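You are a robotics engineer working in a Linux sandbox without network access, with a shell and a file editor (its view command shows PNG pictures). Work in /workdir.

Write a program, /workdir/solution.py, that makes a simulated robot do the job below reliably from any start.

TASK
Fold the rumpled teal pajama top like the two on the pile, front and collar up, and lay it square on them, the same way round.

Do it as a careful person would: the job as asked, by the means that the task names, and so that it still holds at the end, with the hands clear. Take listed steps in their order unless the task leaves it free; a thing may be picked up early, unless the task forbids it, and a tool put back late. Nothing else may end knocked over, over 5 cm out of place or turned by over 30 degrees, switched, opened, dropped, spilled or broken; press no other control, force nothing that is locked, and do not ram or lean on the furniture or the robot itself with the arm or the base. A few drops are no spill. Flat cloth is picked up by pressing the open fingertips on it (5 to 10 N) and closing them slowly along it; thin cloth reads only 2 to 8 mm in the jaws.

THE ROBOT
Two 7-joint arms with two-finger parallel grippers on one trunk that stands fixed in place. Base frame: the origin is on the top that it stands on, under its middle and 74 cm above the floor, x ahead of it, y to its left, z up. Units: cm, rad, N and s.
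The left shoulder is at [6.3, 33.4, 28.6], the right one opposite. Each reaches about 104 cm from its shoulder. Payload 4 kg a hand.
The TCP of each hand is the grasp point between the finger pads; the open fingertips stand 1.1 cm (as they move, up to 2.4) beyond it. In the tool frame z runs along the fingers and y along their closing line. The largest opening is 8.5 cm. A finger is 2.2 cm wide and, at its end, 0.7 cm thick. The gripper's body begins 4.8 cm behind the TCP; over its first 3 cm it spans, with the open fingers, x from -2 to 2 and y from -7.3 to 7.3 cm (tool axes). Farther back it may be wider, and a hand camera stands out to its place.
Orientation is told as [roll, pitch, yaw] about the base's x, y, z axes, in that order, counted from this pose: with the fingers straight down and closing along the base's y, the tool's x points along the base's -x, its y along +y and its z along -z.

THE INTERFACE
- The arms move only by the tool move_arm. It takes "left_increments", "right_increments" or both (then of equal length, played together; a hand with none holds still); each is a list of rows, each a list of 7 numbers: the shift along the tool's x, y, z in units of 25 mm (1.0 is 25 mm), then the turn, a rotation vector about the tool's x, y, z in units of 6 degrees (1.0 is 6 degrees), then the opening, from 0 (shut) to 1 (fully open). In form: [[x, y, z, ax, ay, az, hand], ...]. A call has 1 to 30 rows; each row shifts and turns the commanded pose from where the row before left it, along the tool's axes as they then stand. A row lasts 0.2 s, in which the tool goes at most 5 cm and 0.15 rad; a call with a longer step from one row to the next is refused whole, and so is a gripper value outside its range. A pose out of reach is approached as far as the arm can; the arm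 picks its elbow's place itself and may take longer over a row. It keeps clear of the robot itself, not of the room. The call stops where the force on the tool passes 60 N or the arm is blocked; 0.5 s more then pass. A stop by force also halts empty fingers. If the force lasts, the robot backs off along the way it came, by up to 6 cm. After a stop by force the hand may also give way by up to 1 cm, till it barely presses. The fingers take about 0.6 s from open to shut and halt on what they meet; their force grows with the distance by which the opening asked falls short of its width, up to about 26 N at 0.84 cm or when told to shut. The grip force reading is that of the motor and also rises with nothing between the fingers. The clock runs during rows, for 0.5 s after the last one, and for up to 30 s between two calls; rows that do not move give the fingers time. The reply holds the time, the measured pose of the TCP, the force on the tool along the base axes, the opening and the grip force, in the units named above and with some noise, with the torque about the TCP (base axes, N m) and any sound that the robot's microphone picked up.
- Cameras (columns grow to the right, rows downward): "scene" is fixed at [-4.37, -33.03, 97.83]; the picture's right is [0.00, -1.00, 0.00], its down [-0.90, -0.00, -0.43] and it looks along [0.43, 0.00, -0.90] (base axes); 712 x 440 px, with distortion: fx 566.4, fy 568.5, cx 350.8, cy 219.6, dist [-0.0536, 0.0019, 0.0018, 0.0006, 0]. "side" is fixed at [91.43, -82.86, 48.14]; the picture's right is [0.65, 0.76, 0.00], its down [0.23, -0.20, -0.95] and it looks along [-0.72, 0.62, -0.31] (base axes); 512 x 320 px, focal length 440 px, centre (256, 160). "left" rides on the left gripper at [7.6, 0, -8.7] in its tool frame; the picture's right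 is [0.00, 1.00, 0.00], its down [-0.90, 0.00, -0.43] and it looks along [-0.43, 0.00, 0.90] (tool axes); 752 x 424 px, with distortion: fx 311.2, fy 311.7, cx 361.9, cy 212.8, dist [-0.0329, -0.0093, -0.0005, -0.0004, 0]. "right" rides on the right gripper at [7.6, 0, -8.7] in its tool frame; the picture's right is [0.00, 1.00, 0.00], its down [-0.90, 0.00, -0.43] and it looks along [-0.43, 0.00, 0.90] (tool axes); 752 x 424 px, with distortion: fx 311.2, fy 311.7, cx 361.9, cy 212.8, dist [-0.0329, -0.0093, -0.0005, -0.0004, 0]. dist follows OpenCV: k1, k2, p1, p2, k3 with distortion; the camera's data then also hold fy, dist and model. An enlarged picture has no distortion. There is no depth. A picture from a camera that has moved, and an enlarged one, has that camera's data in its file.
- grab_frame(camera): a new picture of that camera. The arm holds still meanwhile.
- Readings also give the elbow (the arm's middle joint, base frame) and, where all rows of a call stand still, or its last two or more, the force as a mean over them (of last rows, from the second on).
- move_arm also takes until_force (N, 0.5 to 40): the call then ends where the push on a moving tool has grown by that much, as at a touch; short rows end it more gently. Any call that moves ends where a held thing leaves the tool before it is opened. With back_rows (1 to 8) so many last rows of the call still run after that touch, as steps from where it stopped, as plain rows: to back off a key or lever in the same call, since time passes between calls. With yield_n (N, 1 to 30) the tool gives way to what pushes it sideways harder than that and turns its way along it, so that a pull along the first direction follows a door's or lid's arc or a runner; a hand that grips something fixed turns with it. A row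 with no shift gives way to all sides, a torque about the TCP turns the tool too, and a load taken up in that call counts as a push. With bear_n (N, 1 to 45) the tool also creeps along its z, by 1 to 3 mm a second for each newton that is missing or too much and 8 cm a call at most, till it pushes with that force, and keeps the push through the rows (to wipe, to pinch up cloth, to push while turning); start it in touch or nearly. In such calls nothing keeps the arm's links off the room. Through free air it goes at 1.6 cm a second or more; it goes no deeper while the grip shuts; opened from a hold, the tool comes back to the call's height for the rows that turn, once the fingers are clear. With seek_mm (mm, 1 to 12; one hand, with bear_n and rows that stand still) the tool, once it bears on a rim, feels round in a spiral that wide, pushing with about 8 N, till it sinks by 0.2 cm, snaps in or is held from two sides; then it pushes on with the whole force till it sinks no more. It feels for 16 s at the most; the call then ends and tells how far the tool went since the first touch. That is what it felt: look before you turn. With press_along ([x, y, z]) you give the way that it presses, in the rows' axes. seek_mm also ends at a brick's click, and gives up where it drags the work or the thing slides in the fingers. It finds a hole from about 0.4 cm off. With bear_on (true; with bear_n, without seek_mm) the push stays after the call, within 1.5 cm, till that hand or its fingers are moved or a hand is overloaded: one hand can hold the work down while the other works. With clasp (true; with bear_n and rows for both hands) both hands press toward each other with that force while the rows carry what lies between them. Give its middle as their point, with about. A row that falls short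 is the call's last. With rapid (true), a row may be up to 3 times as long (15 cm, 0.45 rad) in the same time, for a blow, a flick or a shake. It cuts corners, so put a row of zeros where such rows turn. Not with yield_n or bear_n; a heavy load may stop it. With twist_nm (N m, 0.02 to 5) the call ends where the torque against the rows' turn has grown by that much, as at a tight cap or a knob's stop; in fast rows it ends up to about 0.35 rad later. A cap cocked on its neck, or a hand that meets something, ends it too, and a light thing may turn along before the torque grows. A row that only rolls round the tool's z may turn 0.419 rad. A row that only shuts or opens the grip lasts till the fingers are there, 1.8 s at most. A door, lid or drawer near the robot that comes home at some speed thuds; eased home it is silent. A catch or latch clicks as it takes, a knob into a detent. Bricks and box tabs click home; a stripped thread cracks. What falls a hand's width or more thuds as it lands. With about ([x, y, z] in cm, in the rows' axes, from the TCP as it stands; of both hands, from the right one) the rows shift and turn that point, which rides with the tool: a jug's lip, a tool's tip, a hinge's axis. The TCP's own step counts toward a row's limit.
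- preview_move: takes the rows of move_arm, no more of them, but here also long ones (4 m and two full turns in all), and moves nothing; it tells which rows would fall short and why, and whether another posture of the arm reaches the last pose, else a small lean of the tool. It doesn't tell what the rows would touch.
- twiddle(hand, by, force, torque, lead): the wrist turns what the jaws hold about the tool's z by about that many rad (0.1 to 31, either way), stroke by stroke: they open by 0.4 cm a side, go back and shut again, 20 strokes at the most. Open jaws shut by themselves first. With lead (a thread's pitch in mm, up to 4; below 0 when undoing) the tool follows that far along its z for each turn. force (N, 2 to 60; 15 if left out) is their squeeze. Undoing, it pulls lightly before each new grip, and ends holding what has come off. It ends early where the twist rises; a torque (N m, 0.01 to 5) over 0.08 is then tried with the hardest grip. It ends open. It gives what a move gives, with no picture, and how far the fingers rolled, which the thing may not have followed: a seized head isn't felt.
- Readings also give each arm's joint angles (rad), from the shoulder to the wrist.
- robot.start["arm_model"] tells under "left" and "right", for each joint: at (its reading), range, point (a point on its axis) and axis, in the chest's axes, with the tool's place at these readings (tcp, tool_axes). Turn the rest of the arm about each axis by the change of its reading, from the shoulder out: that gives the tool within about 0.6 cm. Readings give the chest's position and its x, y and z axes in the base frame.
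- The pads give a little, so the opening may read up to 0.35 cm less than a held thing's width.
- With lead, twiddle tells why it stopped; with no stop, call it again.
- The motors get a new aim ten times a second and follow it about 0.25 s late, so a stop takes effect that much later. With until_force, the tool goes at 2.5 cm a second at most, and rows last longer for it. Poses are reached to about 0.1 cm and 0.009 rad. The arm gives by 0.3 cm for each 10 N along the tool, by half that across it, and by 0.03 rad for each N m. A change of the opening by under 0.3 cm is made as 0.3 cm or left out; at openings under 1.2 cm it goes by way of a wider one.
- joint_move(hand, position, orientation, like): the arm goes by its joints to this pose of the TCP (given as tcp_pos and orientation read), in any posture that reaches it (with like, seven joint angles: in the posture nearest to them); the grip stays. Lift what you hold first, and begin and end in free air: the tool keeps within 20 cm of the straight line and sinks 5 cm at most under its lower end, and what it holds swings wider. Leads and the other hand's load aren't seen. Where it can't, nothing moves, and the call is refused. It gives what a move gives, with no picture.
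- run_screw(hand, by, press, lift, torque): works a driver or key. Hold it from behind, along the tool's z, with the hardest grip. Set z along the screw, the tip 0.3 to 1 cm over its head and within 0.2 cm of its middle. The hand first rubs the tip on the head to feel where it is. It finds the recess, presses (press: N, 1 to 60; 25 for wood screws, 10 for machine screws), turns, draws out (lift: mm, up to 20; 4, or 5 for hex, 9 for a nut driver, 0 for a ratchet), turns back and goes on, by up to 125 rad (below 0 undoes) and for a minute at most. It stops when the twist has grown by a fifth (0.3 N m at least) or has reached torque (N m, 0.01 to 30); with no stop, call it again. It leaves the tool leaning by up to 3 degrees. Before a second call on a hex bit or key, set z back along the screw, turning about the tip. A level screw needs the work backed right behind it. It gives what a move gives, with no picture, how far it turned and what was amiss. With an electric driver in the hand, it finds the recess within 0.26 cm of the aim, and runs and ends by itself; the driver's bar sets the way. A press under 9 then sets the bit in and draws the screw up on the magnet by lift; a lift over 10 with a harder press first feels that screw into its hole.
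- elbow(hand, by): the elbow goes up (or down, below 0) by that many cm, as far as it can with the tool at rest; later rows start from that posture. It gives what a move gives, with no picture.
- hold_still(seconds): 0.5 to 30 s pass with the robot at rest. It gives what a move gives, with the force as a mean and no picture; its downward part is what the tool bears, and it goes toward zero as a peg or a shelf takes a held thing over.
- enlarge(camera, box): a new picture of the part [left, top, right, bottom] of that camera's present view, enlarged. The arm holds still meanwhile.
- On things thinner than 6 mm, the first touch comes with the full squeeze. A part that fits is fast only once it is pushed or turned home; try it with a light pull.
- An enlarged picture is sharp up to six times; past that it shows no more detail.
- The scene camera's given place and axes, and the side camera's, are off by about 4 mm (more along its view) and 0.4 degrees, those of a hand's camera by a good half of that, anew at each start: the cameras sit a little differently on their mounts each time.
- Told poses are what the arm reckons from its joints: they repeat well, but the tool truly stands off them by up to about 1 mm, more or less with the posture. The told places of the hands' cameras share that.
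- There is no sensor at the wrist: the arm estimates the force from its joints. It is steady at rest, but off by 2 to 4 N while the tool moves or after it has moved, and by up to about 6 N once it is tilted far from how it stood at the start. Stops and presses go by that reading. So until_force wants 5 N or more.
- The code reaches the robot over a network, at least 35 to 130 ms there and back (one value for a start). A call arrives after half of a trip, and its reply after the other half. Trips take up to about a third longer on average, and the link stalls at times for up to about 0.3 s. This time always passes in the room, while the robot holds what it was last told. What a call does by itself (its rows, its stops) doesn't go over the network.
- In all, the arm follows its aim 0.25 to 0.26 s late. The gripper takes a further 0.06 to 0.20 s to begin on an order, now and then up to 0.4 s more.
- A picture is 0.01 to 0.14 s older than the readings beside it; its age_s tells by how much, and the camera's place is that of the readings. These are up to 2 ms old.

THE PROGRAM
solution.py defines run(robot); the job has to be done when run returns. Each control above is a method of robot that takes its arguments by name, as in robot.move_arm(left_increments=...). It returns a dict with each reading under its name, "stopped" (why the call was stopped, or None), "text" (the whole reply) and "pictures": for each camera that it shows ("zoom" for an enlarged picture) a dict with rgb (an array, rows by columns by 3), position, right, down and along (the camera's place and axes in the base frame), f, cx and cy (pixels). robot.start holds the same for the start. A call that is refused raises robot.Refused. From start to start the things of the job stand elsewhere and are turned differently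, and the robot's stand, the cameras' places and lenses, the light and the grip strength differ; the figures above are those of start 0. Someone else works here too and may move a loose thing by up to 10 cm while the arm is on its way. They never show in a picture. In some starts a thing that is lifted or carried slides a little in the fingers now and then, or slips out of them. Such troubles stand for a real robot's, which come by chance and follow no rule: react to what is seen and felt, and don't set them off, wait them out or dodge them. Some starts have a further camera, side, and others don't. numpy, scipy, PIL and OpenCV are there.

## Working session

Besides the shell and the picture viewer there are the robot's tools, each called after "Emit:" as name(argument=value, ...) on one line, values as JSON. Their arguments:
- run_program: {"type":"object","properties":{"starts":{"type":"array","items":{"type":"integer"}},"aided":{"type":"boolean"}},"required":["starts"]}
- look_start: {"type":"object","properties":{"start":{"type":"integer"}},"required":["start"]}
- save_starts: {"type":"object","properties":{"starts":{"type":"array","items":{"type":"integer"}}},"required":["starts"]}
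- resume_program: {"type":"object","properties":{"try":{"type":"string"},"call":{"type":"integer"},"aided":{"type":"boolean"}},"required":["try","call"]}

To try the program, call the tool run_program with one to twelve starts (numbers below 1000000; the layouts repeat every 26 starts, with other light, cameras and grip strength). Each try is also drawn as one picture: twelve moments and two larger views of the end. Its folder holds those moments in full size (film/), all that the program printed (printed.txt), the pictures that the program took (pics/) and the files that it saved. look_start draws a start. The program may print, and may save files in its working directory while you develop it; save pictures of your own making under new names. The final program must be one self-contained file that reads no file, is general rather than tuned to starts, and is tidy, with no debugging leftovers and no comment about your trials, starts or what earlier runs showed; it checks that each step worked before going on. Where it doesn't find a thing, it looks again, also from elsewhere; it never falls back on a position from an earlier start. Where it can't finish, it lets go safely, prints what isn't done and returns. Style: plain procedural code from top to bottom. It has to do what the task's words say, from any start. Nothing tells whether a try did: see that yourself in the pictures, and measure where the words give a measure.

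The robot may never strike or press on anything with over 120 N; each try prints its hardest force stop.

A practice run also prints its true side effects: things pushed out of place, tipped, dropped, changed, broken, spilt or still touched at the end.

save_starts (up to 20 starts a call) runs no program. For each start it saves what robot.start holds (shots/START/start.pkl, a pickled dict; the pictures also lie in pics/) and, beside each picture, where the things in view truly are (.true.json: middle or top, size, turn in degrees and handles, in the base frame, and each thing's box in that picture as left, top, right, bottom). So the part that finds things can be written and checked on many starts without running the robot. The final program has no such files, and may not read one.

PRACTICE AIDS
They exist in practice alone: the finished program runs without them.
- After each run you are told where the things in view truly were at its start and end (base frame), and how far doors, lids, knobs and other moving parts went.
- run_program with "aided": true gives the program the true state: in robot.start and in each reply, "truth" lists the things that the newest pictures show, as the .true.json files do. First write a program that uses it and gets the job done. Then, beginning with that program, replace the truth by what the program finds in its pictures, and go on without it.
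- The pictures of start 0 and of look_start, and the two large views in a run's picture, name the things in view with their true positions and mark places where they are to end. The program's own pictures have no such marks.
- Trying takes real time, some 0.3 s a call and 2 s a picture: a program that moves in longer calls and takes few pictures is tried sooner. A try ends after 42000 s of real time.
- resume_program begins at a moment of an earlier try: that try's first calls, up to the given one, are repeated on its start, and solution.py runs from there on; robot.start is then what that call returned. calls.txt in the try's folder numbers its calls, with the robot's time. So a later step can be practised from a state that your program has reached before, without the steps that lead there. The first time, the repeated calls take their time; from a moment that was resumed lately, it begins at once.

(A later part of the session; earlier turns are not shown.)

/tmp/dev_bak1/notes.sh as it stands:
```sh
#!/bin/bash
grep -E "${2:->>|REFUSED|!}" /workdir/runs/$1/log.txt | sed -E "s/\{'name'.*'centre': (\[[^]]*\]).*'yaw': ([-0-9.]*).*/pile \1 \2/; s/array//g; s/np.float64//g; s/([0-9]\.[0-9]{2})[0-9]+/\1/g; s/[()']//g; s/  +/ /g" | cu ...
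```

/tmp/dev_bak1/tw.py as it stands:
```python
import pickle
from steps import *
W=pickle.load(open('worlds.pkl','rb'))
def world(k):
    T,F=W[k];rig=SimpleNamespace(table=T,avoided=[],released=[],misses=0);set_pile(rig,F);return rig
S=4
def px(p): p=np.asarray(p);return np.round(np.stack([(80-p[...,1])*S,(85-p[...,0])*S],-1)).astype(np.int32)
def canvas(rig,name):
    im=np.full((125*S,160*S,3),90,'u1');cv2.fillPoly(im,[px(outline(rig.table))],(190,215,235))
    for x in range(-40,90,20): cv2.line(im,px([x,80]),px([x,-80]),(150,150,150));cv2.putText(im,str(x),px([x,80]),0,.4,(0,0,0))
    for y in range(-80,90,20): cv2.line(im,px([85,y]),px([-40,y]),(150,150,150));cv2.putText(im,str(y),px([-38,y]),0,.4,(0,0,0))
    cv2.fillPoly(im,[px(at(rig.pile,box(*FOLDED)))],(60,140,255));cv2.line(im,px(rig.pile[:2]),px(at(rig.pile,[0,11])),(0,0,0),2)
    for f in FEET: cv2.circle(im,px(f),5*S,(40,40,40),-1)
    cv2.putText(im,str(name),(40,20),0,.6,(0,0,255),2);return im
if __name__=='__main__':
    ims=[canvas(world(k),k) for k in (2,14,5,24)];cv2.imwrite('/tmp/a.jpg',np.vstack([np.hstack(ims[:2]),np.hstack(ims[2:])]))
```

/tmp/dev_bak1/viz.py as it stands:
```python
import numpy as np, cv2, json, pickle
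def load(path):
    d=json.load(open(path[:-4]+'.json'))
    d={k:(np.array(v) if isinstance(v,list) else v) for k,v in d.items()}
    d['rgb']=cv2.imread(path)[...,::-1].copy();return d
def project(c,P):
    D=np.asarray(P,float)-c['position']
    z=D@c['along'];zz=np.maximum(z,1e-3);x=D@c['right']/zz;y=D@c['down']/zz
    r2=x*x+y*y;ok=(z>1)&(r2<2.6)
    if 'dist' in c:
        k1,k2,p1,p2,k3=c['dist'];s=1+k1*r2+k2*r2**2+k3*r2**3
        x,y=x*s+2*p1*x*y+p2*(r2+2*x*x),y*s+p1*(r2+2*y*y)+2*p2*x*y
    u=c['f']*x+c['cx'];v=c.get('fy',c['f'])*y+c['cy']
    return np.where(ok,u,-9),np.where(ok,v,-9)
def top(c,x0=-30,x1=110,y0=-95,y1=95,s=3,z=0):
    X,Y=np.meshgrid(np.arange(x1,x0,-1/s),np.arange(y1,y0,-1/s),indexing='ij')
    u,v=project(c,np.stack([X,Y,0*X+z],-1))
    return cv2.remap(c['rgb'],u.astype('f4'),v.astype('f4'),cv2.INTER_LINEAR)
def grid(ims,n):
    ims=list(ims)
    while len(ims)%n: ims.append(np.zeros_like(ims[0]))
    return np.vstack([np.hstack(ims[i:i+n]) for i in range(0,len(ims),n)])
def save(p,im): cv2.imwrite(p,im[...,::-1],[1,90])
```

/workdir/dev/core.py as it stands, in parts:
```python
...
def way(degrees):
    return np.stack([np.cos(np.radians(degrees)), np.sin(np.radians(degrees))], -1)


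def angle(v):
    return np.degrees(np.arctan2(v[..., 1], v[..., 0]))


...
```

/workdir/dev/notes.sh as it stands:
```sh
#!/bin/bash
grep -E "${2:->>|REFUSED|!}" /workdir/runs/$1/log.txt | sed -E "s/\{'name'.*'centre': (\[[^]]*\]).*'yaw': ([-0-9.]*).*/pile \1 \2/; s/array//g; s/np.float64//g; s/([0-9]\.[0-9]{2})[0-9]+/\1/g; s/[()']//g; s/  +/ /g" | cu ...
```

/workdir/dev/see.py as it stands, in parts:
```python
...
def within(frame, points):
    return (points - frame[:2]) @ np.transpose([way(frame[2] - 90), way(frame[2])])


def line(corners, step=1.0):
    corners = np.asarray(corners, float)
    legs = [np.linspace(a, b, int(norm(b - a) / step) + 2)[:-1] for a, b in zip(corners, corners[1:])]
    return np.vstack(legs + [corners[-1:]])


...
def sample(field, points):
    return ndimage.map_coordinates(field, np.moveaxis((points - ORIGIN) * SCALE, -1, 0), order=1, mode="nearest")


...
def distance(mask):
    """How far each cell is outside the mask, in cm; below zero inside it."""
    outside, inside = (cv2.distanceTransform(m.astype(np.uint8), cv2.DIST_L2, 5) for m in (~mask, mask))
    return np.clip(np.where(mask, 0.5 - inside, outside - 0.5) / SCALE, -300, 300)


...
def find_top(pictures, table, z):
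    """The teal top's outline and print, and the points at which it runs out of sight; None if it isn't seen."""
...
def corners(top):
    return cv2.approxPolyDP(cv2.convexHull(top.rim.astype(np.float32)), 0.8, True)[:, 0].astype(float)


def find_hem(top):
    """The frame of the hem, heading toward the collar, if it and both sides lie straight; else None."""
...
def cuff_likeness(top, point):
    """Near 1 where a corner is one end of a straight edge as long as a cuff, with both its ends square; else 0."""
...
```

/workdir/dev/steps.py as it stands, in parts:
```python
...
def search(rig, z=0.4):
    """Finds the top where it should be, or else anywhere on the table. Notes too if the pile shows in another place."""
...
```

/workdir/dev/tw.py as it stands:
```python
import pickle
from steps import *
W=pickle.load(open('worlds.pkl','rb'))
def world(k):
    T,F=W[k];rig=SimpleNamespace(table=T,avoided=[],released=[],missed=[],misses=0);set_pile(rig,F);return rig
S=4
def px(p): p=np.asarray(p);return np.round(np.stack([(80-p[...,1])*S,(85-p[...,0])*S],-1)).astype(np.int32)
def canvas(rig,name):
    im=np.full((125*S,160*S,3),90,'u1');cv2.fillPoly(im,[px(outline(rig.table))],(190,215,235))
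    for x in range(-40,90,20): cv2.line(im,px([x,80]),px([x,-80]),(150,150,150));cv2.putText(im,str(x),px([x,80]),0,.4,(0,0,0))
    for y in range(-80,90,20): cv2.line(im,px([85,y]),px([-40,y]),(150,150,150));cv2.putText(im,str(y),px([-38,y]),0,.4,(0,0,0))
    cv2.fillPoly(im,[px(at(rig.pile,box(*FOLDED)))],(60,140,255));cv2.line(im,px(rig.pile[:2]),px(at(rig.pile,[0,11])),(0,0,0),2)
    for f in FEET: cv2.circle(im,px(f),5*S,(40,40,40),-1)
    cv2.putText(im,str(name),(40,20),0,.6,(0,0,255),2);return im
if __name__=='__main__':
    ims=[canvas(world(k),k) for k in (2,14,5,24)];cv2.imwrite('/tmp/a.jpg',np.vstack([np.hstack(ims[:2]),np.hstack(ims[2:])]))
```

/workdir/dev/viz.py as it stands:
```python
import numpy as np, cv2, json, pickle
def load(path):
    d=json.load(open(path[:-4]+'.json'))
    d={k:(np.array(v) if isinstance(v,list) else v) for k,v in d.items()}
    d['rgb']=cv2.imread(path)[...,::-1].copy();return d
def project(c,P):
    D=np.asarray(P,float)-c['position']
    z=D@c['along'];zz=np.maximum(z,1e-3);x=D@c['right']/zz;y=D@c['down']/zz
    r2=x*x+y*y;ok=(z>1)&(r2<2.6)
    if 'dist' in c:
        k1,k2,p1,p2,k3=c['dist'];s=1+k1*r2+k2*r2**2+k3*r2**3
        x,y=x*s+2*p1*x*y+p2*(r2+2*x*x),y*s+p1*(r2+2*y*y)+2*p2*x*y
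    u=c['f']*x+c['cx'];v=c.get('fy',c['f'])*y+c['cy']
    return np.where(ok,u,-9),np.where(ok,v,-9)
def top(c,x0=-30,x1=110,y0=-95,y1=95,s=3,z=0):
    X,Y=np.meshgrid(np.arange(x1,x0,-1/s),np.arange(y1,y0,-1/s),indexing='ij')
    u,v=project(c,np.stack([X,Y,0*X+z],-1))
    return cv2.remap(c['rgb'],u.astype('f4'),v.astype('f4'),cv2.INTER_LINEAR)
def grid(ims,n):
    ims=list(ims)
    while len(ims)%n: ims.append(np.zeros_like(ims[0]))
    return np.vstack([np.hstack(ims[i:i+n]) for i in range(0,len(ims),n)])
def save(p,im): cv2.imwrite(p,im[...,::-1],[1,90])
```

View /tmp/a.jpg

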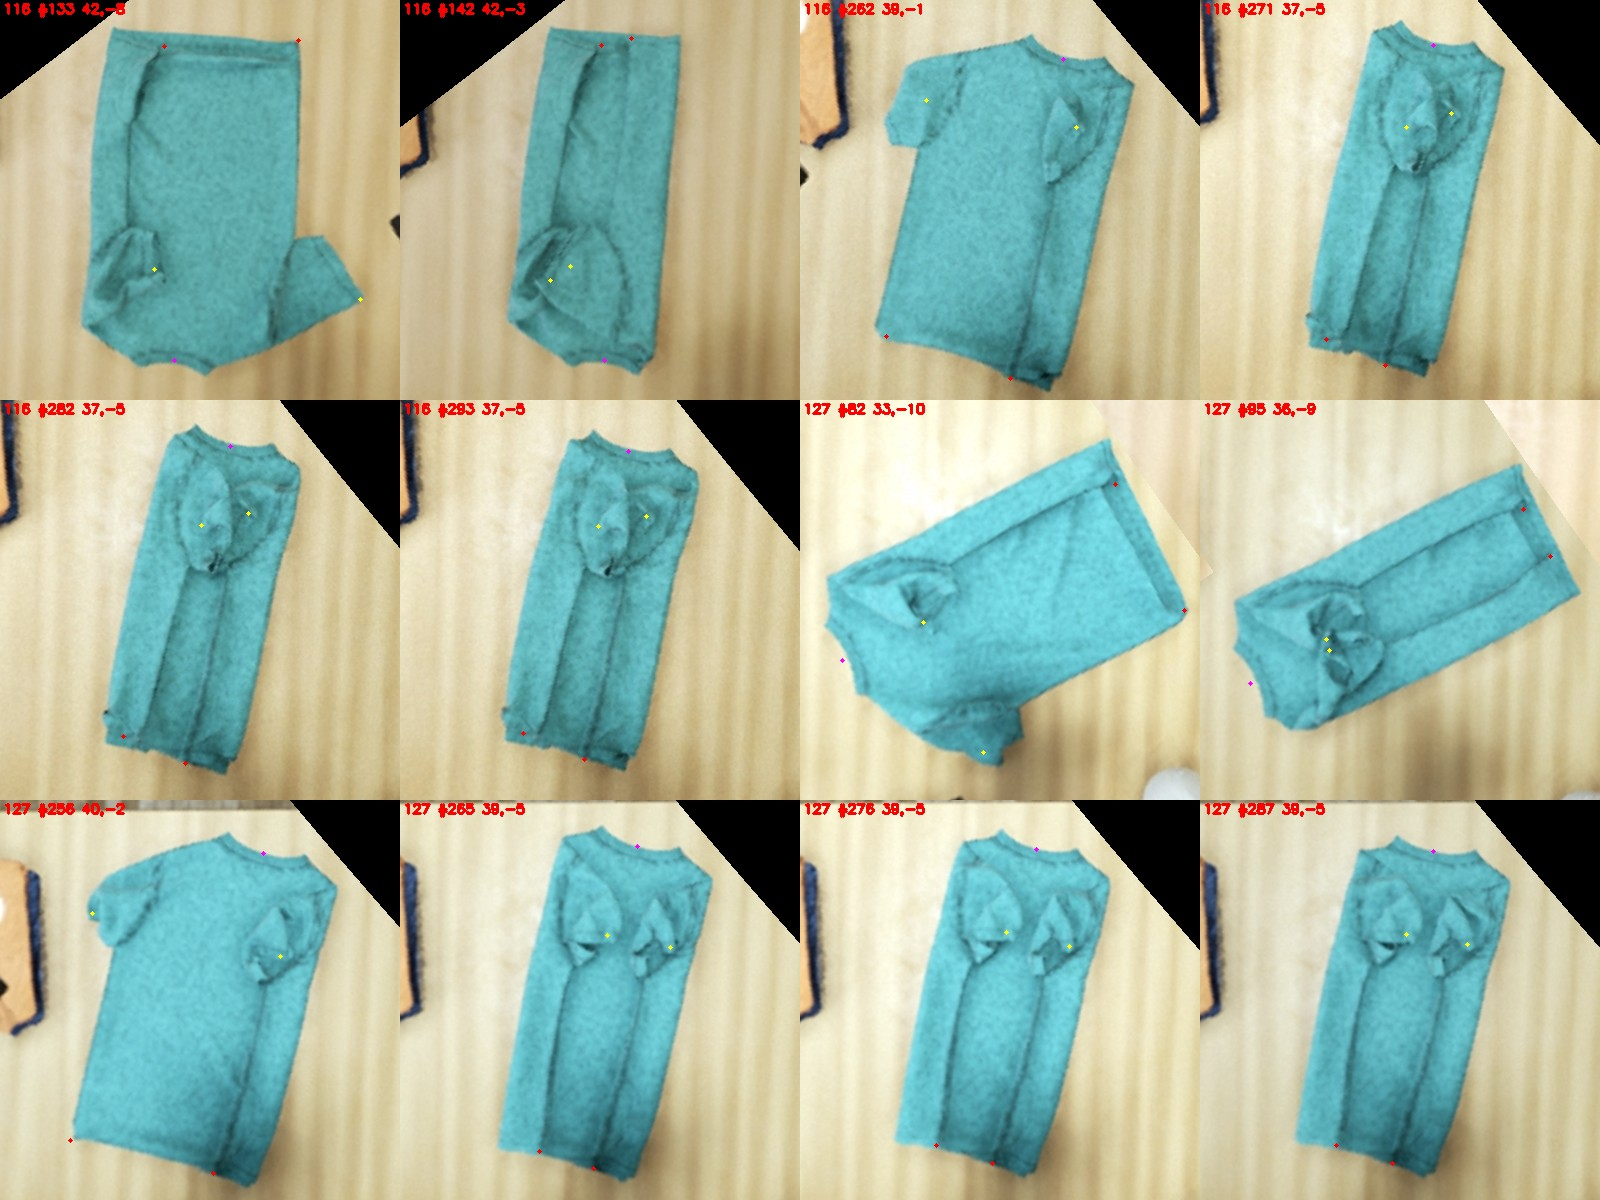

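```bash
cd /workdir/dev; python3 seq.py 6 280 34 056_123:STATE; bash notes.sh 056_start123 '>> lay' | cut -c1-130
```

```text
>> lay {left: [ 31.06 , -23.73]} [ 25.8 47.8 -93. 57. ] [0] 53 turn [25.84]
>> lay {right: [13.95, 23.49]} [ 11.4 14.8 -64.5 57. ] [0] 53 turn [72.87]
>> lay {left: [11.15, 15.45], right: [ 30.36, -22.22]} [ 13.2 32.2 -38.5 45. ] [-22.25, 22.25] 41 turn [-70.06 -55.16]
>> lay {left: [29.93, 17.36]} [ 25.8 47.8 -93. 57. ] [0] 53 turn [-42.31]
>> lay {right: [18.35 , 7.06], left: [24.36, 48.13]} [ 13.2 32.2 -38.5 45. ] [-22.00, 22.00] 41 turn [ -0.59 -39.27]
>> lay {right: [17.94, 7.12], left: [24.87 , 47.80]} [ 13.2 32.2 -38.5 45. ] [-21.88, 21.88] 41 turn [ -2.96 -35.29]
>> lay {right: [-0.25 , 15.67], left: [37.82, 31.03]} [ 13.2 32.2 -38.5 45. ] [-21.77, 21.77] 41 turn [13.8 43.74]
>> lay {right: [19.12 , 11.68]} [ 31.2 -33.8 108.5 57. ] [0] 53 turn [-4.93]
>> lay {right: [ 30.84, -33.62], left: [18.16, 8.79]} [ 13.2 32.2 -38.5 45. ] [-22.25, 22.25] 41 turn [-60.31 -70.39]
>> lay {left: [34.50, 32.93]} [ 25.8 47.8 -93. 57. ] [0] 53 turn [76.61]
>> lay {right: [18.41, 6.06], left: [25.40, 47.33]} [ 13.2 32.2 -38.5 45. ] [-22.17, 22.17] 41 turn [-18.5 -13.68]
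>> lay {right: [27.73, 11.17], left: [26.99, 48.58]} [ 13.2 32.2 -38.5 45. ] [-19.95, 19.95] 41 turn [-85.16 -1.13]
>> lay {right: [ 0.94, 16.69 ], left: [40.46, 29.00]} [ 13.2 32.2 -38.5 45. ] [-21.94, 21.94] 41 turn [23.69 51.57]
>> lay {left: [34.57, 34.31]} [ 25.8 47.8 -93. 57. ] [0] 53 turn [68.86]
>> lay {right: [22.65, 5.43], left: [25.23, 46.84]} [ 13.2 32.2 -38.5 45. ] [-21.99, 21.99] 41 turn [-21.18 -27.18]
>> lay {right: [15.72, 15.79 ]} [ 31.2 -33.8 108.5 57. ] [0] 53 turn [-16.86]
>> lay {left: [22.50, 6.80], right: [ 30.41, -32.66]} [ 13.2 32.2 -38.5 45. ] [-21.37, 21.37] 41 turn [-34.2 -63.19]
>> lay {right: [ 0.22, 15.13], left: [35.81, 33.29]} [ 13.2 32.2 -38.5 45. ] [-21.23, 21.23] 41 turn [20.56 59.21]
>> lay {left: [36.16, 34.79 ]} [ 25.8 47.8 -93. 57. ] [0] 53 turn [53.67]
>> lay {right: [30.42, 6.67], left: [25.69 , 46.46]} [ 13.2 32.2 -38.5 45. ] [-21.28, 21.28] 41 turn [-62.75 -39.16]
>> lay {left: [32.48, 36.73]} [ 25.8 47.8 -93. 57. ] [0] 53 turn [79.98]
>> lay {left: [27.92, 10.58]} [ 15. 61. -67. 57.] [0] 53 turn [-6.33]
>> lay {right: [20.10, 21.90 ]} [ 11.4 14.8 -64.5 57. ] [0] 53 turn [55.5]
>> lay {left: [11.93, 15.88], right: [ 29.01, -21.80]} [ 13.2 32.2 -38.5 45. ] [-21.93, 21.93] 41 turn [-54.35 -38.05]
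```

View /tmp/a.jpg

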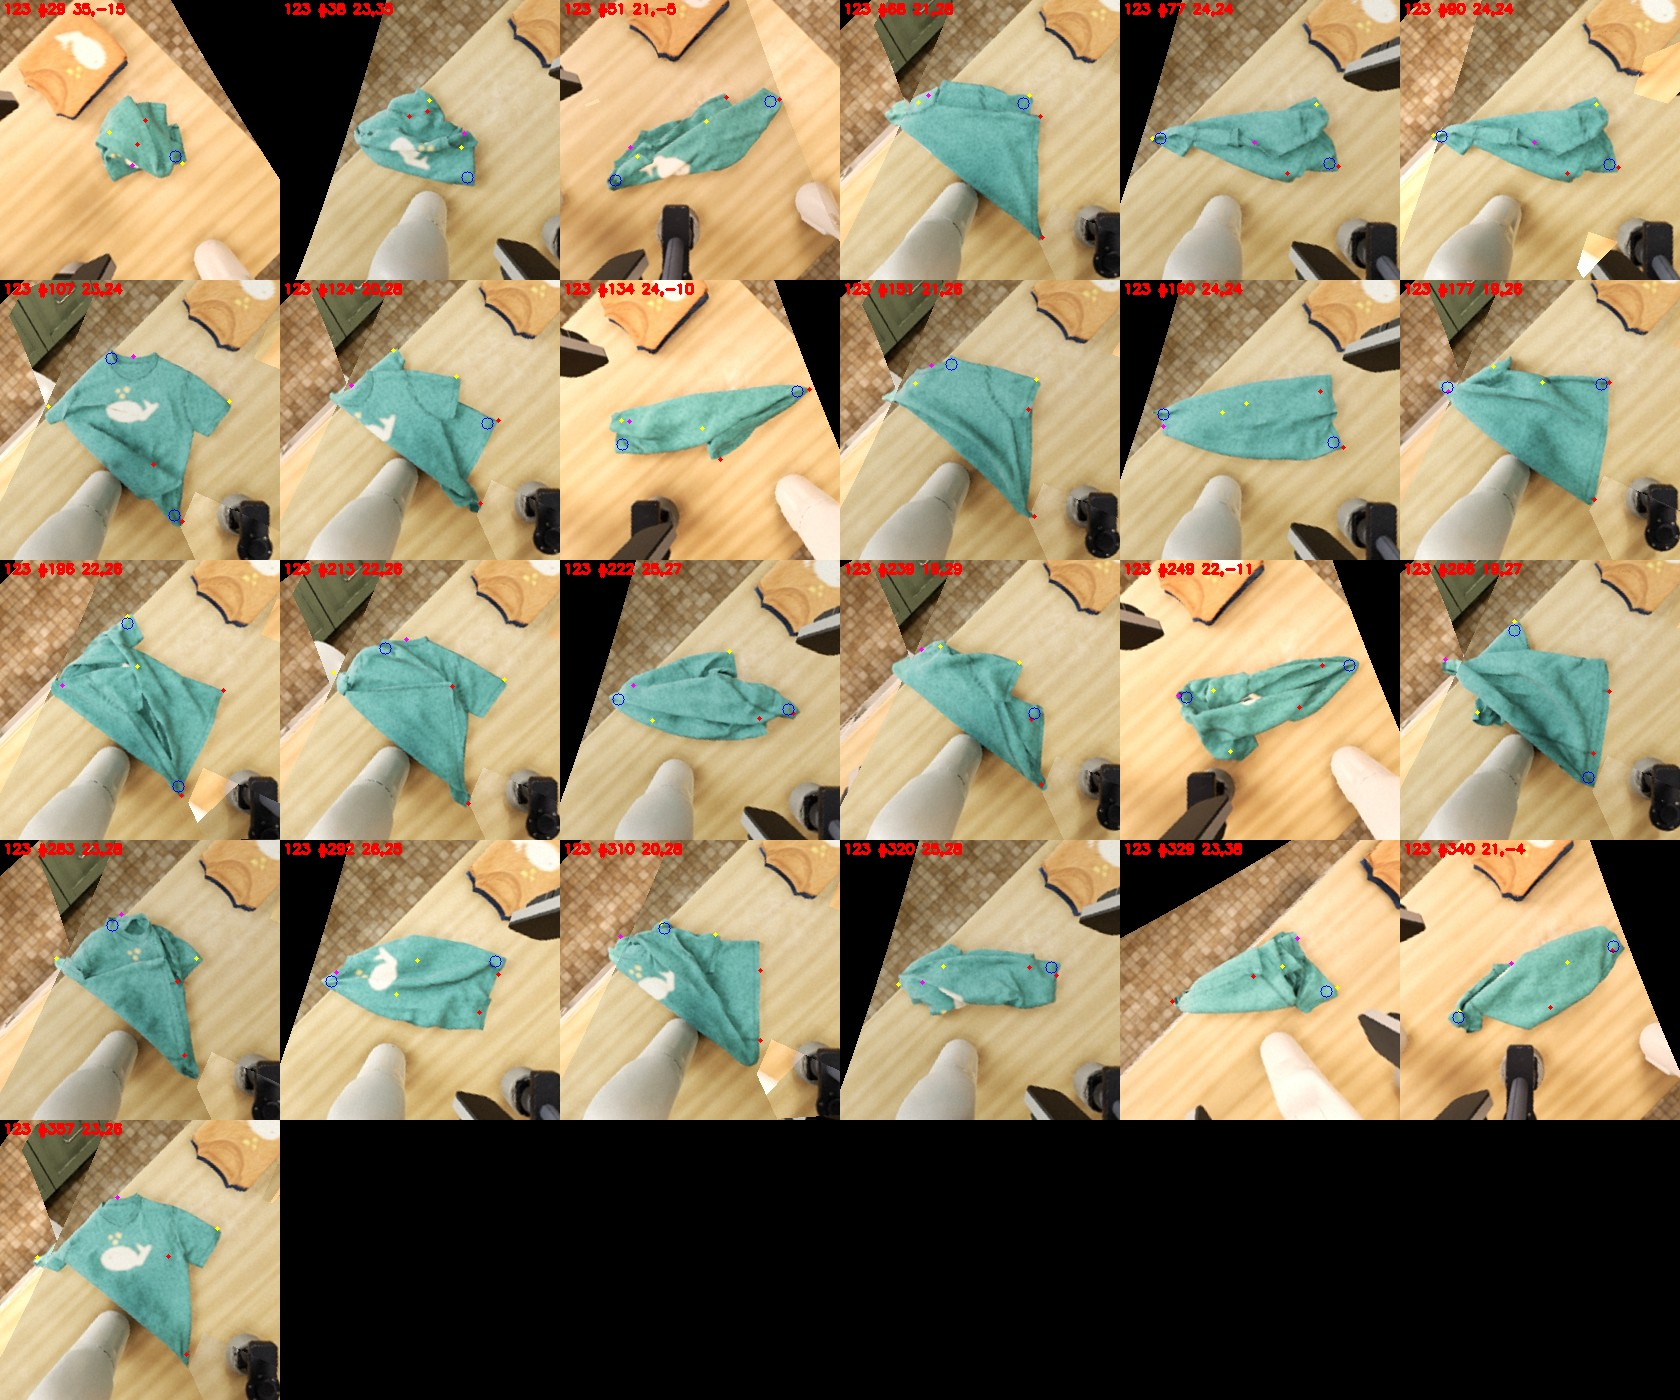

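```bash
cd /workdir/dev; cat tops.py; cat > states.py <<'E'
import glob,pickle,re,sys,os
from tw import *
from multiprocessing import Pool
def one(d):
    k=int(d.split('start')[1].split('_')[0]);T=W[k%26][0];pics=[];out=[]
    for l in open(d+'/log.txt'):
        m=re.match(r'#(\d+) pic (p\d+) (\w+)',l)
        if m: pics.append(m)
        if l.startswith('>> STATE') and pics:
            D=[pickle.load(open(f'{d}/{p[2]}_{p[3]}.pkl','rb')) for p in pics[-3:]]
            if D[-1][1]:
                t=find_top([x[0] for x in D],T,.4)
                if t:
                    t.field=t.field.astype('f2');t.white=t.white>0;t.picture=None
                    out.append(dict(run=os.path.basename(d),k=k,call=int(pics[-1][1]),top=t,truth=D[-1][1],files=[f'{d}/{p[2]}_{p[3]}.pkl' for p in pics[-3:]],grips=None,kind=None,miss=False))
        if l.startswith('>> lay') and out:
            out[-1]['grips']=np.array(re.findall(r'array\(\[ *([-\d.]+) *, *([-\d.]+)',l),float);out[-1]['kind']={'43':'h','41':'e','53':'c'}.get((re.search(r'(\d+) turn',l) or '  ')[1])
        if l.startswith(('>> MISS','>> CUT')) and out: out[-1]['miss']=True
        if l.startswith('>>'): pics=[]
    return out
if __name__=='__main__':
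    ds=[d for d in sorted(glob.glob('/workdir/runs/0*_start*')) if os.path.exists(d+'/log.txt')]
    S=sum(Pool(2).map(one,ds,1),[]);print(len(S));pickle.dump(S,open('/tmp/states.pkl','wb'))
E
time python3 states.py
```

```text
import sys,glob,pickle
from viz import *
# usage: tops.py ncols size_px half_cm globs... ; top-down view centred on the teal top
n=int(sys.argv[1]);W=int(sys.argv[2]);H=float(sys.argv[3]);ims=[]
for g in sys.argv[4:]:
    for f in sorted(glob.glob('/workdir/runs/'+g)):
        c,T=pickle.load(open(f,'rb'));m=np.round(T['centre'][:2]) if T else (40,0);s=W/(2*H)
        t=top(c,m[0]-H,m[0]+H,m[1]-H,m[1]+H,s,z=.5 if not T else min(T['centre'][2],6))[:W,:W].copy()
        for k in range(-100,120,10):
            cv2.line(t,(0,int((m[0]+H-k)*s)),(8,int((m[0]+H-k)*s)),(0,0,255),2);cv2.line(t,(int((m[1]+H-k)*s),W),(int((m[1]+H-k)*s),W-8),(0,0,255),2)
        if T:
            for i,p in enumerate(T['own_corners']+[T['neck']]): cv2.circle(t,(int((m[1]+H-p[1])*s),int((m[0]+H-p[0])*s)),3,[(255,0,0),(255,0,0),(255,255,0),(255,255,0),(255,0,255)][i],-1)
        cv2.putText(t,f.split('runs/')[1].replace('start','').rsplit('.',1)[0]+(' %.2f'%T['lies_open'] if T else ''),(3,14),0,.5,(255,0,0),2);ims.append(t)
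save('/tmp/a.jpg',grid(ims,n))multiprocessing.pool.RemoteTraceback: 
"""
Traceback (most recent call last):
  File "/workdir/dev/states.py", line 5, in one
    k=int(d.split('start')[1].split('_')[0]);T=W[k%26][0];pics=[];out=[]
                                               ~^^^^^^
KeyError: 11
"""

The above exception was the direct cause of the following exception:

Traceback (most recent call last):
  File "/workdir/dev/states.py", line 23, in <module>
    S=sum(Pool(2).map(one,ds,1),[]);print(len(S));pickle.dump(S,open('/tmp/states.pkl','wb'))
          ~~~~~~~~~~~^^^^^^^^^^
KeyError: 11

real	0m23.557s
user	0m39.467s
sys	0m1.818s
```

```bash
cd /workdir/dev; python3 - <<'E'
import pickle
W=pickle.load(open('worlds.pkl','rb'));print(sorted(W))
for a,bs in {1:(3,7,8,11,13,18,21,22),0:(9,),10:(16,),14:(19,),4:(12,20),15:(17,)}.items():
    for b in bs:
        if b not in W and a in W: W[b]=W[a]
print(sorted(W));pickle.dump(W,open('worlds.pkl','wb'))
E
time python3 states.py; ls -la /tmp/states.pkl
```

```text
[0, 1, 2, 4, 5, 6, 10, 14, 15, 23, 24, 25]
[0, 1, 2, 3, 4, 5, 6, 7, 8, 9, 10, 11, 12, 13, 14, 15, 16, 17, 18, 19, 20, 21, 22, 23, 24, 25]
655
-rw-r--r-- 1 agent agent 937834228 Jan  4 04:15 /tmp/states.pkl
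real	0m31.381s
user	0m52.254s
sys	0m5.865s
```

```bash
cd /workdir/dev; cat > st2.py <<'E'
import pickle,collections
from tw import *
S=pickle.load(open('/tmp/states.pkl','rb'))
seen=set();U=[]
for s in S:
    key=(s['k'],str(s['truth']['own_corners']))
    s['dup']=key in seen;seen.add(key)
    s['top'].field=s['top'].field.astype('f4');s['P']=np.array(s['truth']['own_corners']+[s['truth']['neck']])[:,:2]
    P=s['P'];t=s['top']
    s['hemvis']=norm(P[0]-P[1])>25 and sample(t.field,line(P[:2],3)).min()>-2.5
    s['hem']=find_hem(t)
    t.field=t.field.astype('f2')
def lab(s,g):
    d=norm(s['P']-g,axis=1);n=['H0','H1','C0','C1','N'];lim=[4.5,4.5,5,5,7]
    c=[n[i] for i in np.argsort(d) if d[i]<lim[i]];return c[0] if c else '?'
def name(s):
    L=sorted(lab(s,g) for g in s['grips'])
    if len(L)==2 and L[0][0]=='C' and L[1][0]=='H': return 'CH'+('x' if L[0][1]==L[1][1] else 's')
    return ''.join(l[0] for l in L)
for s in S: s['name']=name(s) if s['grips'] is not None and len(s['grips']) else None
small=[]
for s in S:
    t=s['top'];t.mask=np.packbits(t.mask);t.white=np.packbits(t.white);t.field=None
pickle.dump(S,open('/tmp/states2.pkl','wb'))
R=collections.defaultdict(list)
for a,b in zip(S,S[1:]):
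    if a['run']==b['run'] and a['name'] and not a['miss'] and not b['dup'] and b['call']-a['call']<25: R[a['kind'],a['name']].append(b)
for k,v in sorted(R.items(),key=str):
    print(k,len(v),'open %.2f'%np.mean([b['truth']['lies_open'] for b in v]),'hemvis',sum(b['hemvis'] for b in v),'found',sum(b['hem'] is not None for b in v),dict(collections.Counter(str(b['kind'])+str(b['name']) for b in v)))
E
time python3 st2.py; rm /tmp/states.pkl
```

```text
('c', '?') 19 open 0.38 hemvis 0 found 0 {'eCHs': 1, 'e?C': 4, 'eCC': 1, 'cC': 4, 'e?N': 4, 'e?H': 2, 'eHN': 1, 'NoneNone': 1, 'e??': 1}
('c', 'C') 93 open 0.38 hemvis 0 found 0 {'cC': 19, 'eCHx': 36, 'e?C': 6, 'cH': 6, 'e?H': 4, 'eCC': 16, 'NoneNone': 2, 'c?': 3, 'eCHs': 1}
('c', 'H') 33 open 0.37 hemvis 2 found 0 {'e?H': 7, 'cN': 2, 'eCHx': 6, 'cC': 3, 'eCC': 1, 'eHN': 7, 'e?N': 3, 'NoneNone': 1, 'cH': 1, 'e?C': 2}
('c', 'N') 25 open 0.41 hemvis 0 found 0 {'eHN': 18, 'h??': 1, 'e?N': 1, 'e?H': 3, 'cH': 1, 'eCHx': 1}
('e', '??') 2 open 0.62 hemvis 0 found 0 {'e?N': 1, 'eHN': 1}
('e', '?C') 18 open 0.53 hemvis 6 found 5 {'hHH': 5, 'eCHx': 1, 'hCHx': 1, 'cC': 2, 'h?N': 1, 'cN': 3, 'cH': 3, 'eCC': 1, 'c?': 1}
('e', '?H') 12 open 0.52 hemvis 5 found 0 {'eCHx': 4, 'eNN': 1, 'cC': 3, 'cN': 1, 'e?N': 1, 'cH': 2}
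('e', '?N') 13 open 0.51 hemvis 0 found 0 {'eCHx': 1, 'h??': 1, 'e?N': 1, 'e?C': 4, 'cH': 1, 'eHN': 1, 'cC': 3, 'c?': 1}
('e', 'CC') 45 open 0.69 hemvis 40 found 42 {'hHH': 40, 'cC': 1, 'h??': 1, 'cH': 1, 'eCHx': 1, 'NoneNone': 1}
('e', 'CHs') 1 open 0.42 hemvis 0 found 0 {'c?': 1}
('e', 'CHx') 63 open 0.55 hemvis 5 found 0 {'eCC': 26, 'eHN': 11, 'eCHx': 6, 'cC': 8, 'NoneNone': 5, 'e?C': 1, 'cN': 3, 'cH': 3}
('e', 'HN') 38 open 0.53 hemvis 17 found 0 {'cC': 7, 'eCHx': 14, 'hCHs': 2, 'c?': 4, 'cH': 5, 'e?N': 1, 'eHN': 3, 'NoneNone': 1, 'cN': 1}
('e', 'NN') 1 open 0.35 hemvis 0 found 0 {'c?': 1}
('h', '??') 2 open 0.72 hemvis 1 found 1 {'e??': 1, 'hHH': 1}
('h', '??CH') 1 open 0.71 hemvis 1 found 1 {'h??HH': 1}
('h', '??HH') 4 open 0.95 hemvis 4 found 4 {'NoneNone': 3, 'h??HH': 1}
('h', 'CHs') 2 open 0.89 hemvis 1 found 2 {'hHH': 2}
('h', 'CHx') 2 open 0.59 hemvis 0 found 0 {'hCHx': 1, 'eCC': 1}
('h', 'HH') 70 open 0.91 hemvis 68 found 70 {'NoneNone': 41, 'cC': 2, 'hHH': 23, 'eCHx': 1, 'e?C': 1, 'eCC': 2}
(None, '??') 6 open 0.74 hemvis 4 found 4 {'None???C': 2, 'None??': 3, 'NoneNone': 1}
(None, '???C') 2 open 0.76 hemvis 0 found 0 {'None??CH': 1, 'None???H': 1}
(None, '???H') 4 open 0.50 hemvis 1 found 0 {'None??CH': 2, 'None??HN': 2}
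(None, '??CC') 5 open 0.62 hemvis 3 found 3 {'h??CH': 1, 'h??HH': 2, 'None???H': 1, 'None??CC': 1}
(None, '??CH') 6 open 0.51 hemvis 2 found 0 {'None??CC': 3, 'None?H': 1, 'None??HN': 1, 'None?C': 1}
(None, '??HN') 4 open 0.48 hemvis 2 found 0 {'None??CH': 3, 'None???H': 1}
(None, '?C') 3 open 0.28 hemvis 0 found 0 {'None?N': 1, 'None??': 1, 'None??CC': 1}
(None, '?H') 1 open 0.39 hemvis 1 found 0 {'None???H': 1}
(None, '?N') 1 open 0.42 hemvis 0 found 0 {'None??HN': 1}
real	0m17.001s
user	0m16.626s
sys	0m0.482s
```

```bash
cd /workdir/dev; cat > sv.py <<'E'
import pickle,collections
from tw import *
import viz
S=pickle.load(open('/tmp/states2.pkl','rb'))
for a,b in zip([None]+S,S): b['prev']=(a['kind'],a['name']) if a and a['run']==b['run'] and not a['miss'] and b['call']-a['call']<25 else None;b['before']=a
def top(s):
    t=SimpleNamespace(**vars(s['top']));t.mask=np.unpackbits(t.mask).reshape(540,660)>0;t.white=np.unpackbits(t.white).reshape(540,660).astype(float);t.field=distance(t.mask);return t
def tile(s,W=260,H=32,marks=(),text=''):
    C=[pickle.load(open(f,'rb'))[0] for f in s['files']];m=s['top'].middle
    k=W/(2*H);X,Y=np.meshgrid(m[0]+H-np.arange(W)/k,m[1]+H-np.arange(W)/k,indexing='ij');P=np.stack([X,Y,0*X+.4],-1);out=np.zeros((W,W,3),'u1');best=np.zeros((W,W))
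    for i,c in enumerate(C):
        u,v=viz.project(c,P);x=(u-c['cx'])/c['f'];y=(v-c['cy'])/c['f']
        q=((u>0)&(u<750)&(v>0)&(v<422))*(1-i*.01+(y<np.interp(abs(x),[0.29,0.31,0.47,0.7],[0.6,0.12,0.12,0.4])))
        im=cv2.remap(c['rgb'],u.astype('f4'),v.astype('f4'),cv2.INTER_LINEAR);out[q>best]=im[q>best];best=np.maximum(best,q)
    pt=lambda p:(int((m[1]+H-p[1])*k),int((m[0]+H-p[0])*k))
    for i,p in enumerate(s['P']): cv2.circle(out,pt(p),2,[(255,0,0),(255,0,0),(255,255,0),(255,255,0),(255,0,255)][i],-1)
    for g in ([] if s['grips'] is None else s['grips']): cv2.circle(out,pt(g),6,(0,0,255),1)
    for g in marks: cv2.circle(out,pt(g),9,(0,0,0),2)
    cv2.putText(out,'%d #%d %s'%(s['k'],s['call'],text),(3,13),0,.45,(255,0,0),2);return out
def show(ims,n): viz.save('/tmp/a.jpg',viz.grid(ims,n))
E
python3 - <<'E'
from sv import *
L=[s for s in S if s['prev']==('e','CHx') and not s['dup'] and s['name']!='CC']
show([tile(s,240,30) for s in L],7)
E
```

```text
(no output)
```

View /tmp/a.jpg

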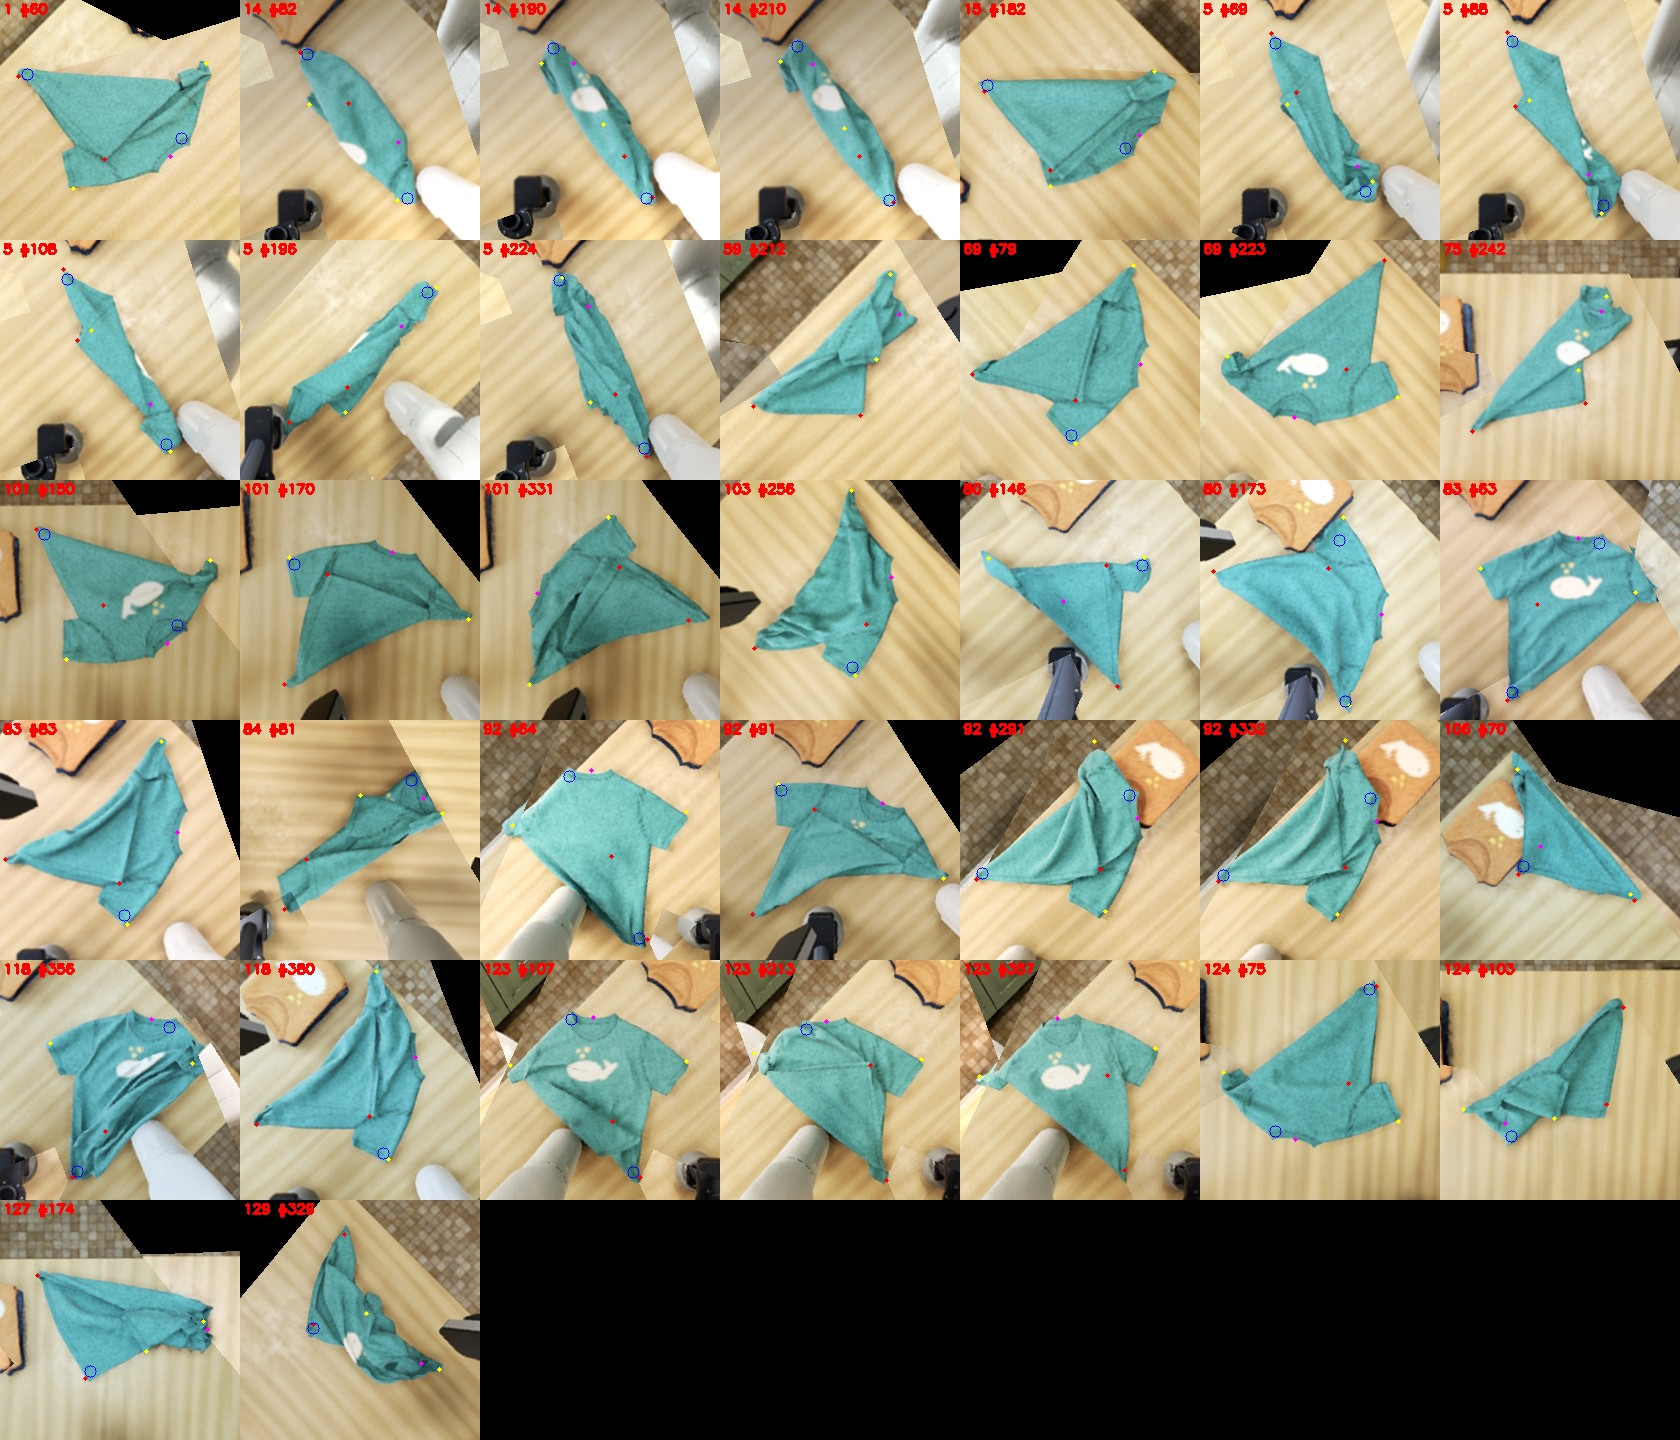

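```bash
cd /workdir/dev; python3 - <<'E'
from sv import *
L=[s for s in S if s['hemvis'] and s['hem'] is None and not s['dup']]
show([tile(s,240,30,text=str(s['prev'] and s['prev'][1])) for s in L],7)
E
```

```text
(no output)
```

View /tmp/a.jpg

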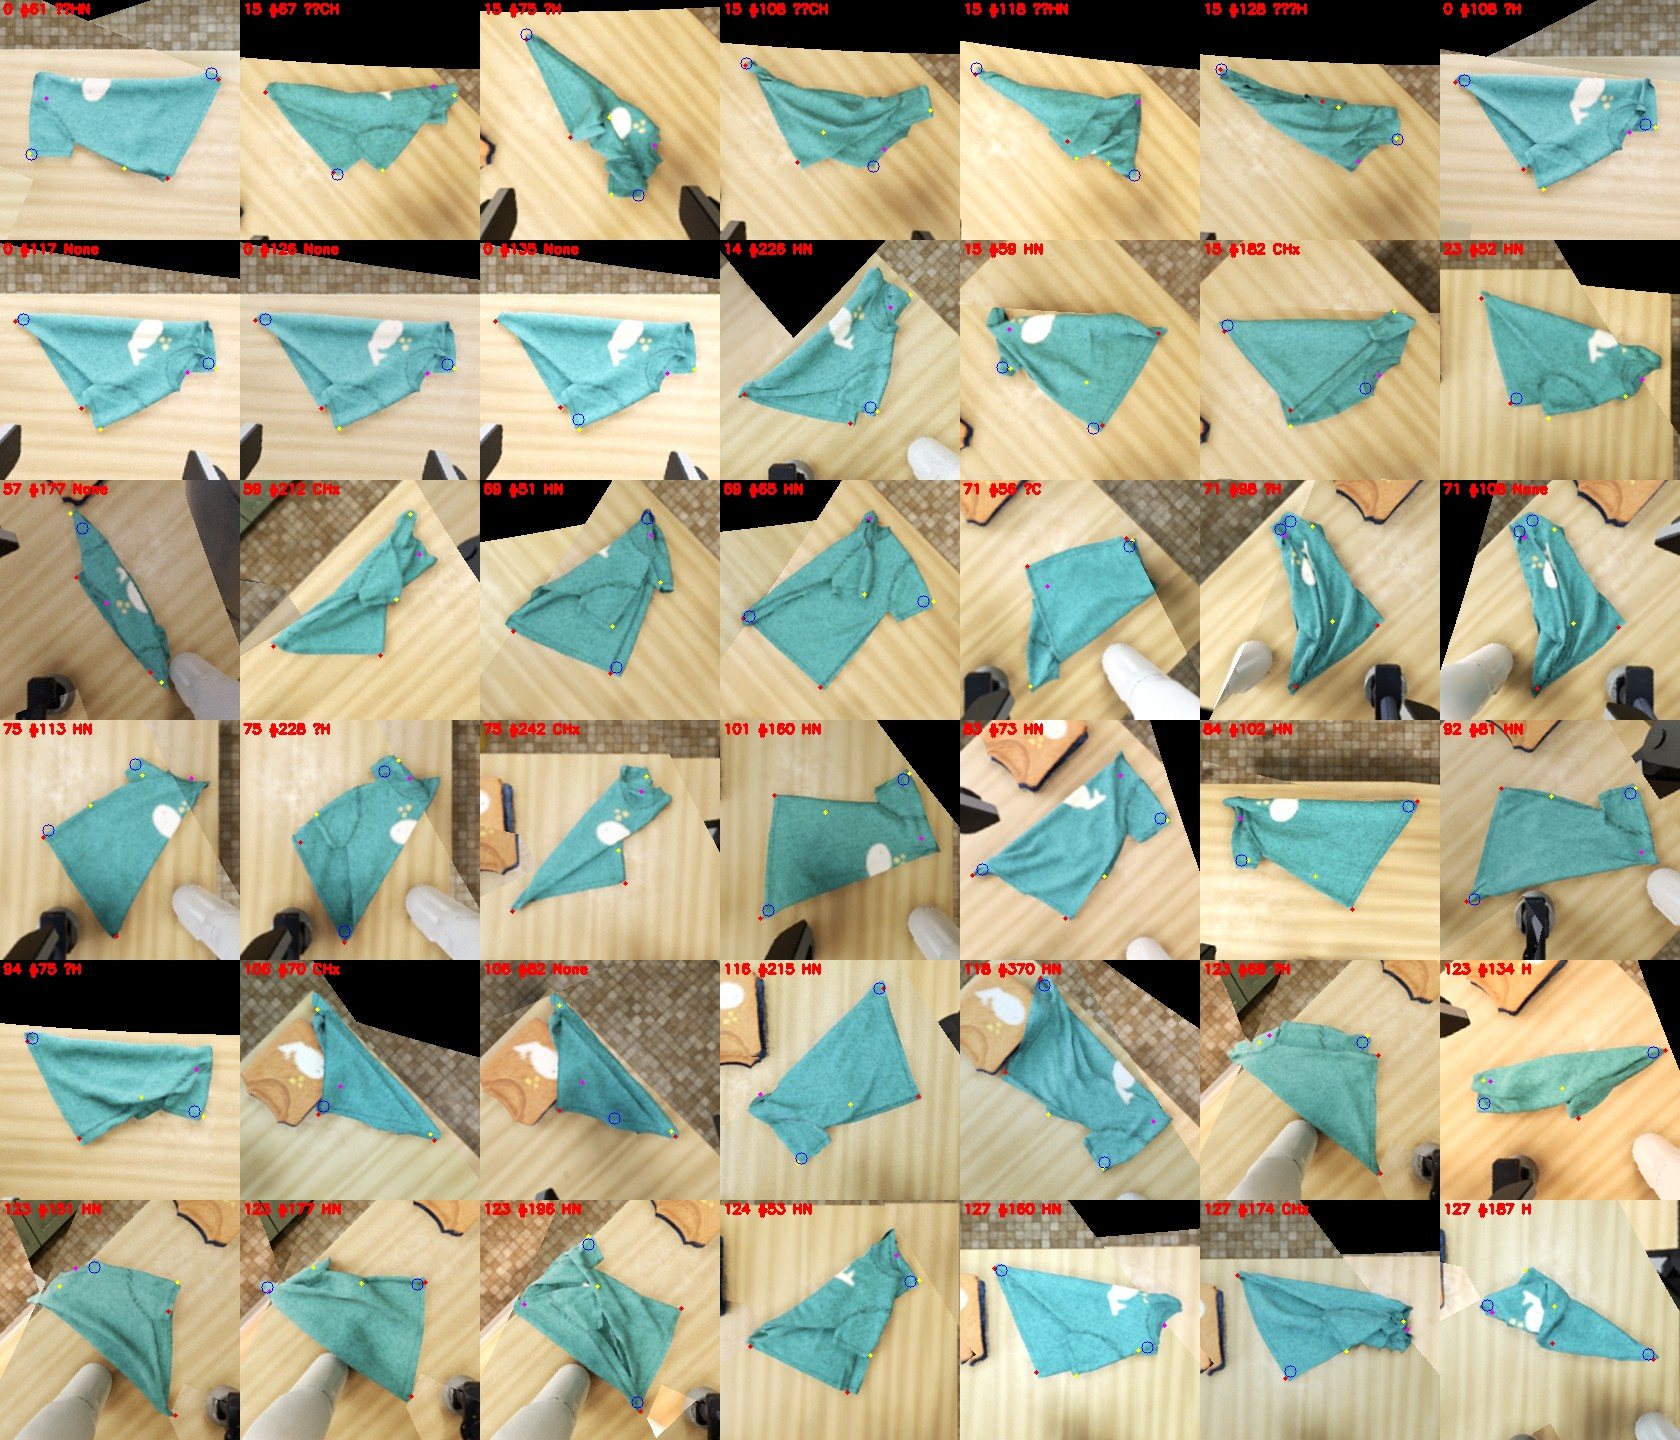

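```bash
cd /workdir/dev; cat > t17.py <<'E'
from sv import *
np.set_printoptions(suppress=True,precision=1,linewidth=200)
# mean outline of the sleeve in kite states
im=np.zeros((500,900),'f4');n=0
for s in S:
    if s['prev']==('e','CHx') and not s['dup']:
        P=s['P'];t=top(s)
        for c in P[2:4]:
            if cuff_likeness(t,min(corners(t),key=lambda p:norm(p-c)))>.3 and abs(norm(c-P[4])-26.5)<2:
                for side in (1,-1):
                    h=angle(c-P[4])-angle(np.array([side*25.3,32.8-41.4]))+90;f=np.array([*(P[4]-41.4*way(h)),h])
                    if within(f,t.middle)[1]<34:
                        q=within(f,t.rim)*[side,1];m=np.zeros_like(im);cv2.polylines(m,[np.round(np.stack([450+q[:,0]*15,(46-q[:,1])*15],1)).astype('i4')],True,1);im+=m;n+=1
im=cv2.cvtColor((255-np.clip(im*70,0,255)).astype('u1'),cv2.COLOR_GRAY2BGR)
for a in range(-30,31,5): cv2.line(im,(450+a*15,0),(450+a*15,500),(255,200,200));cv2.putText(im,str(a),(450+a*15,495),0,.4,(0,0,255))
for b in range(15,46,5): cv2.line(im,(0,(46-b)*15),(900,(46-b)*15),(255,200,200));cv2.putText(im,str(b),(0,(46-b)*15),0,.4,(0,0,255))
cv2.imwrite('/tmp/a.jpg',im);print(n)
E
python3 t17.py
```

```text
0
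```

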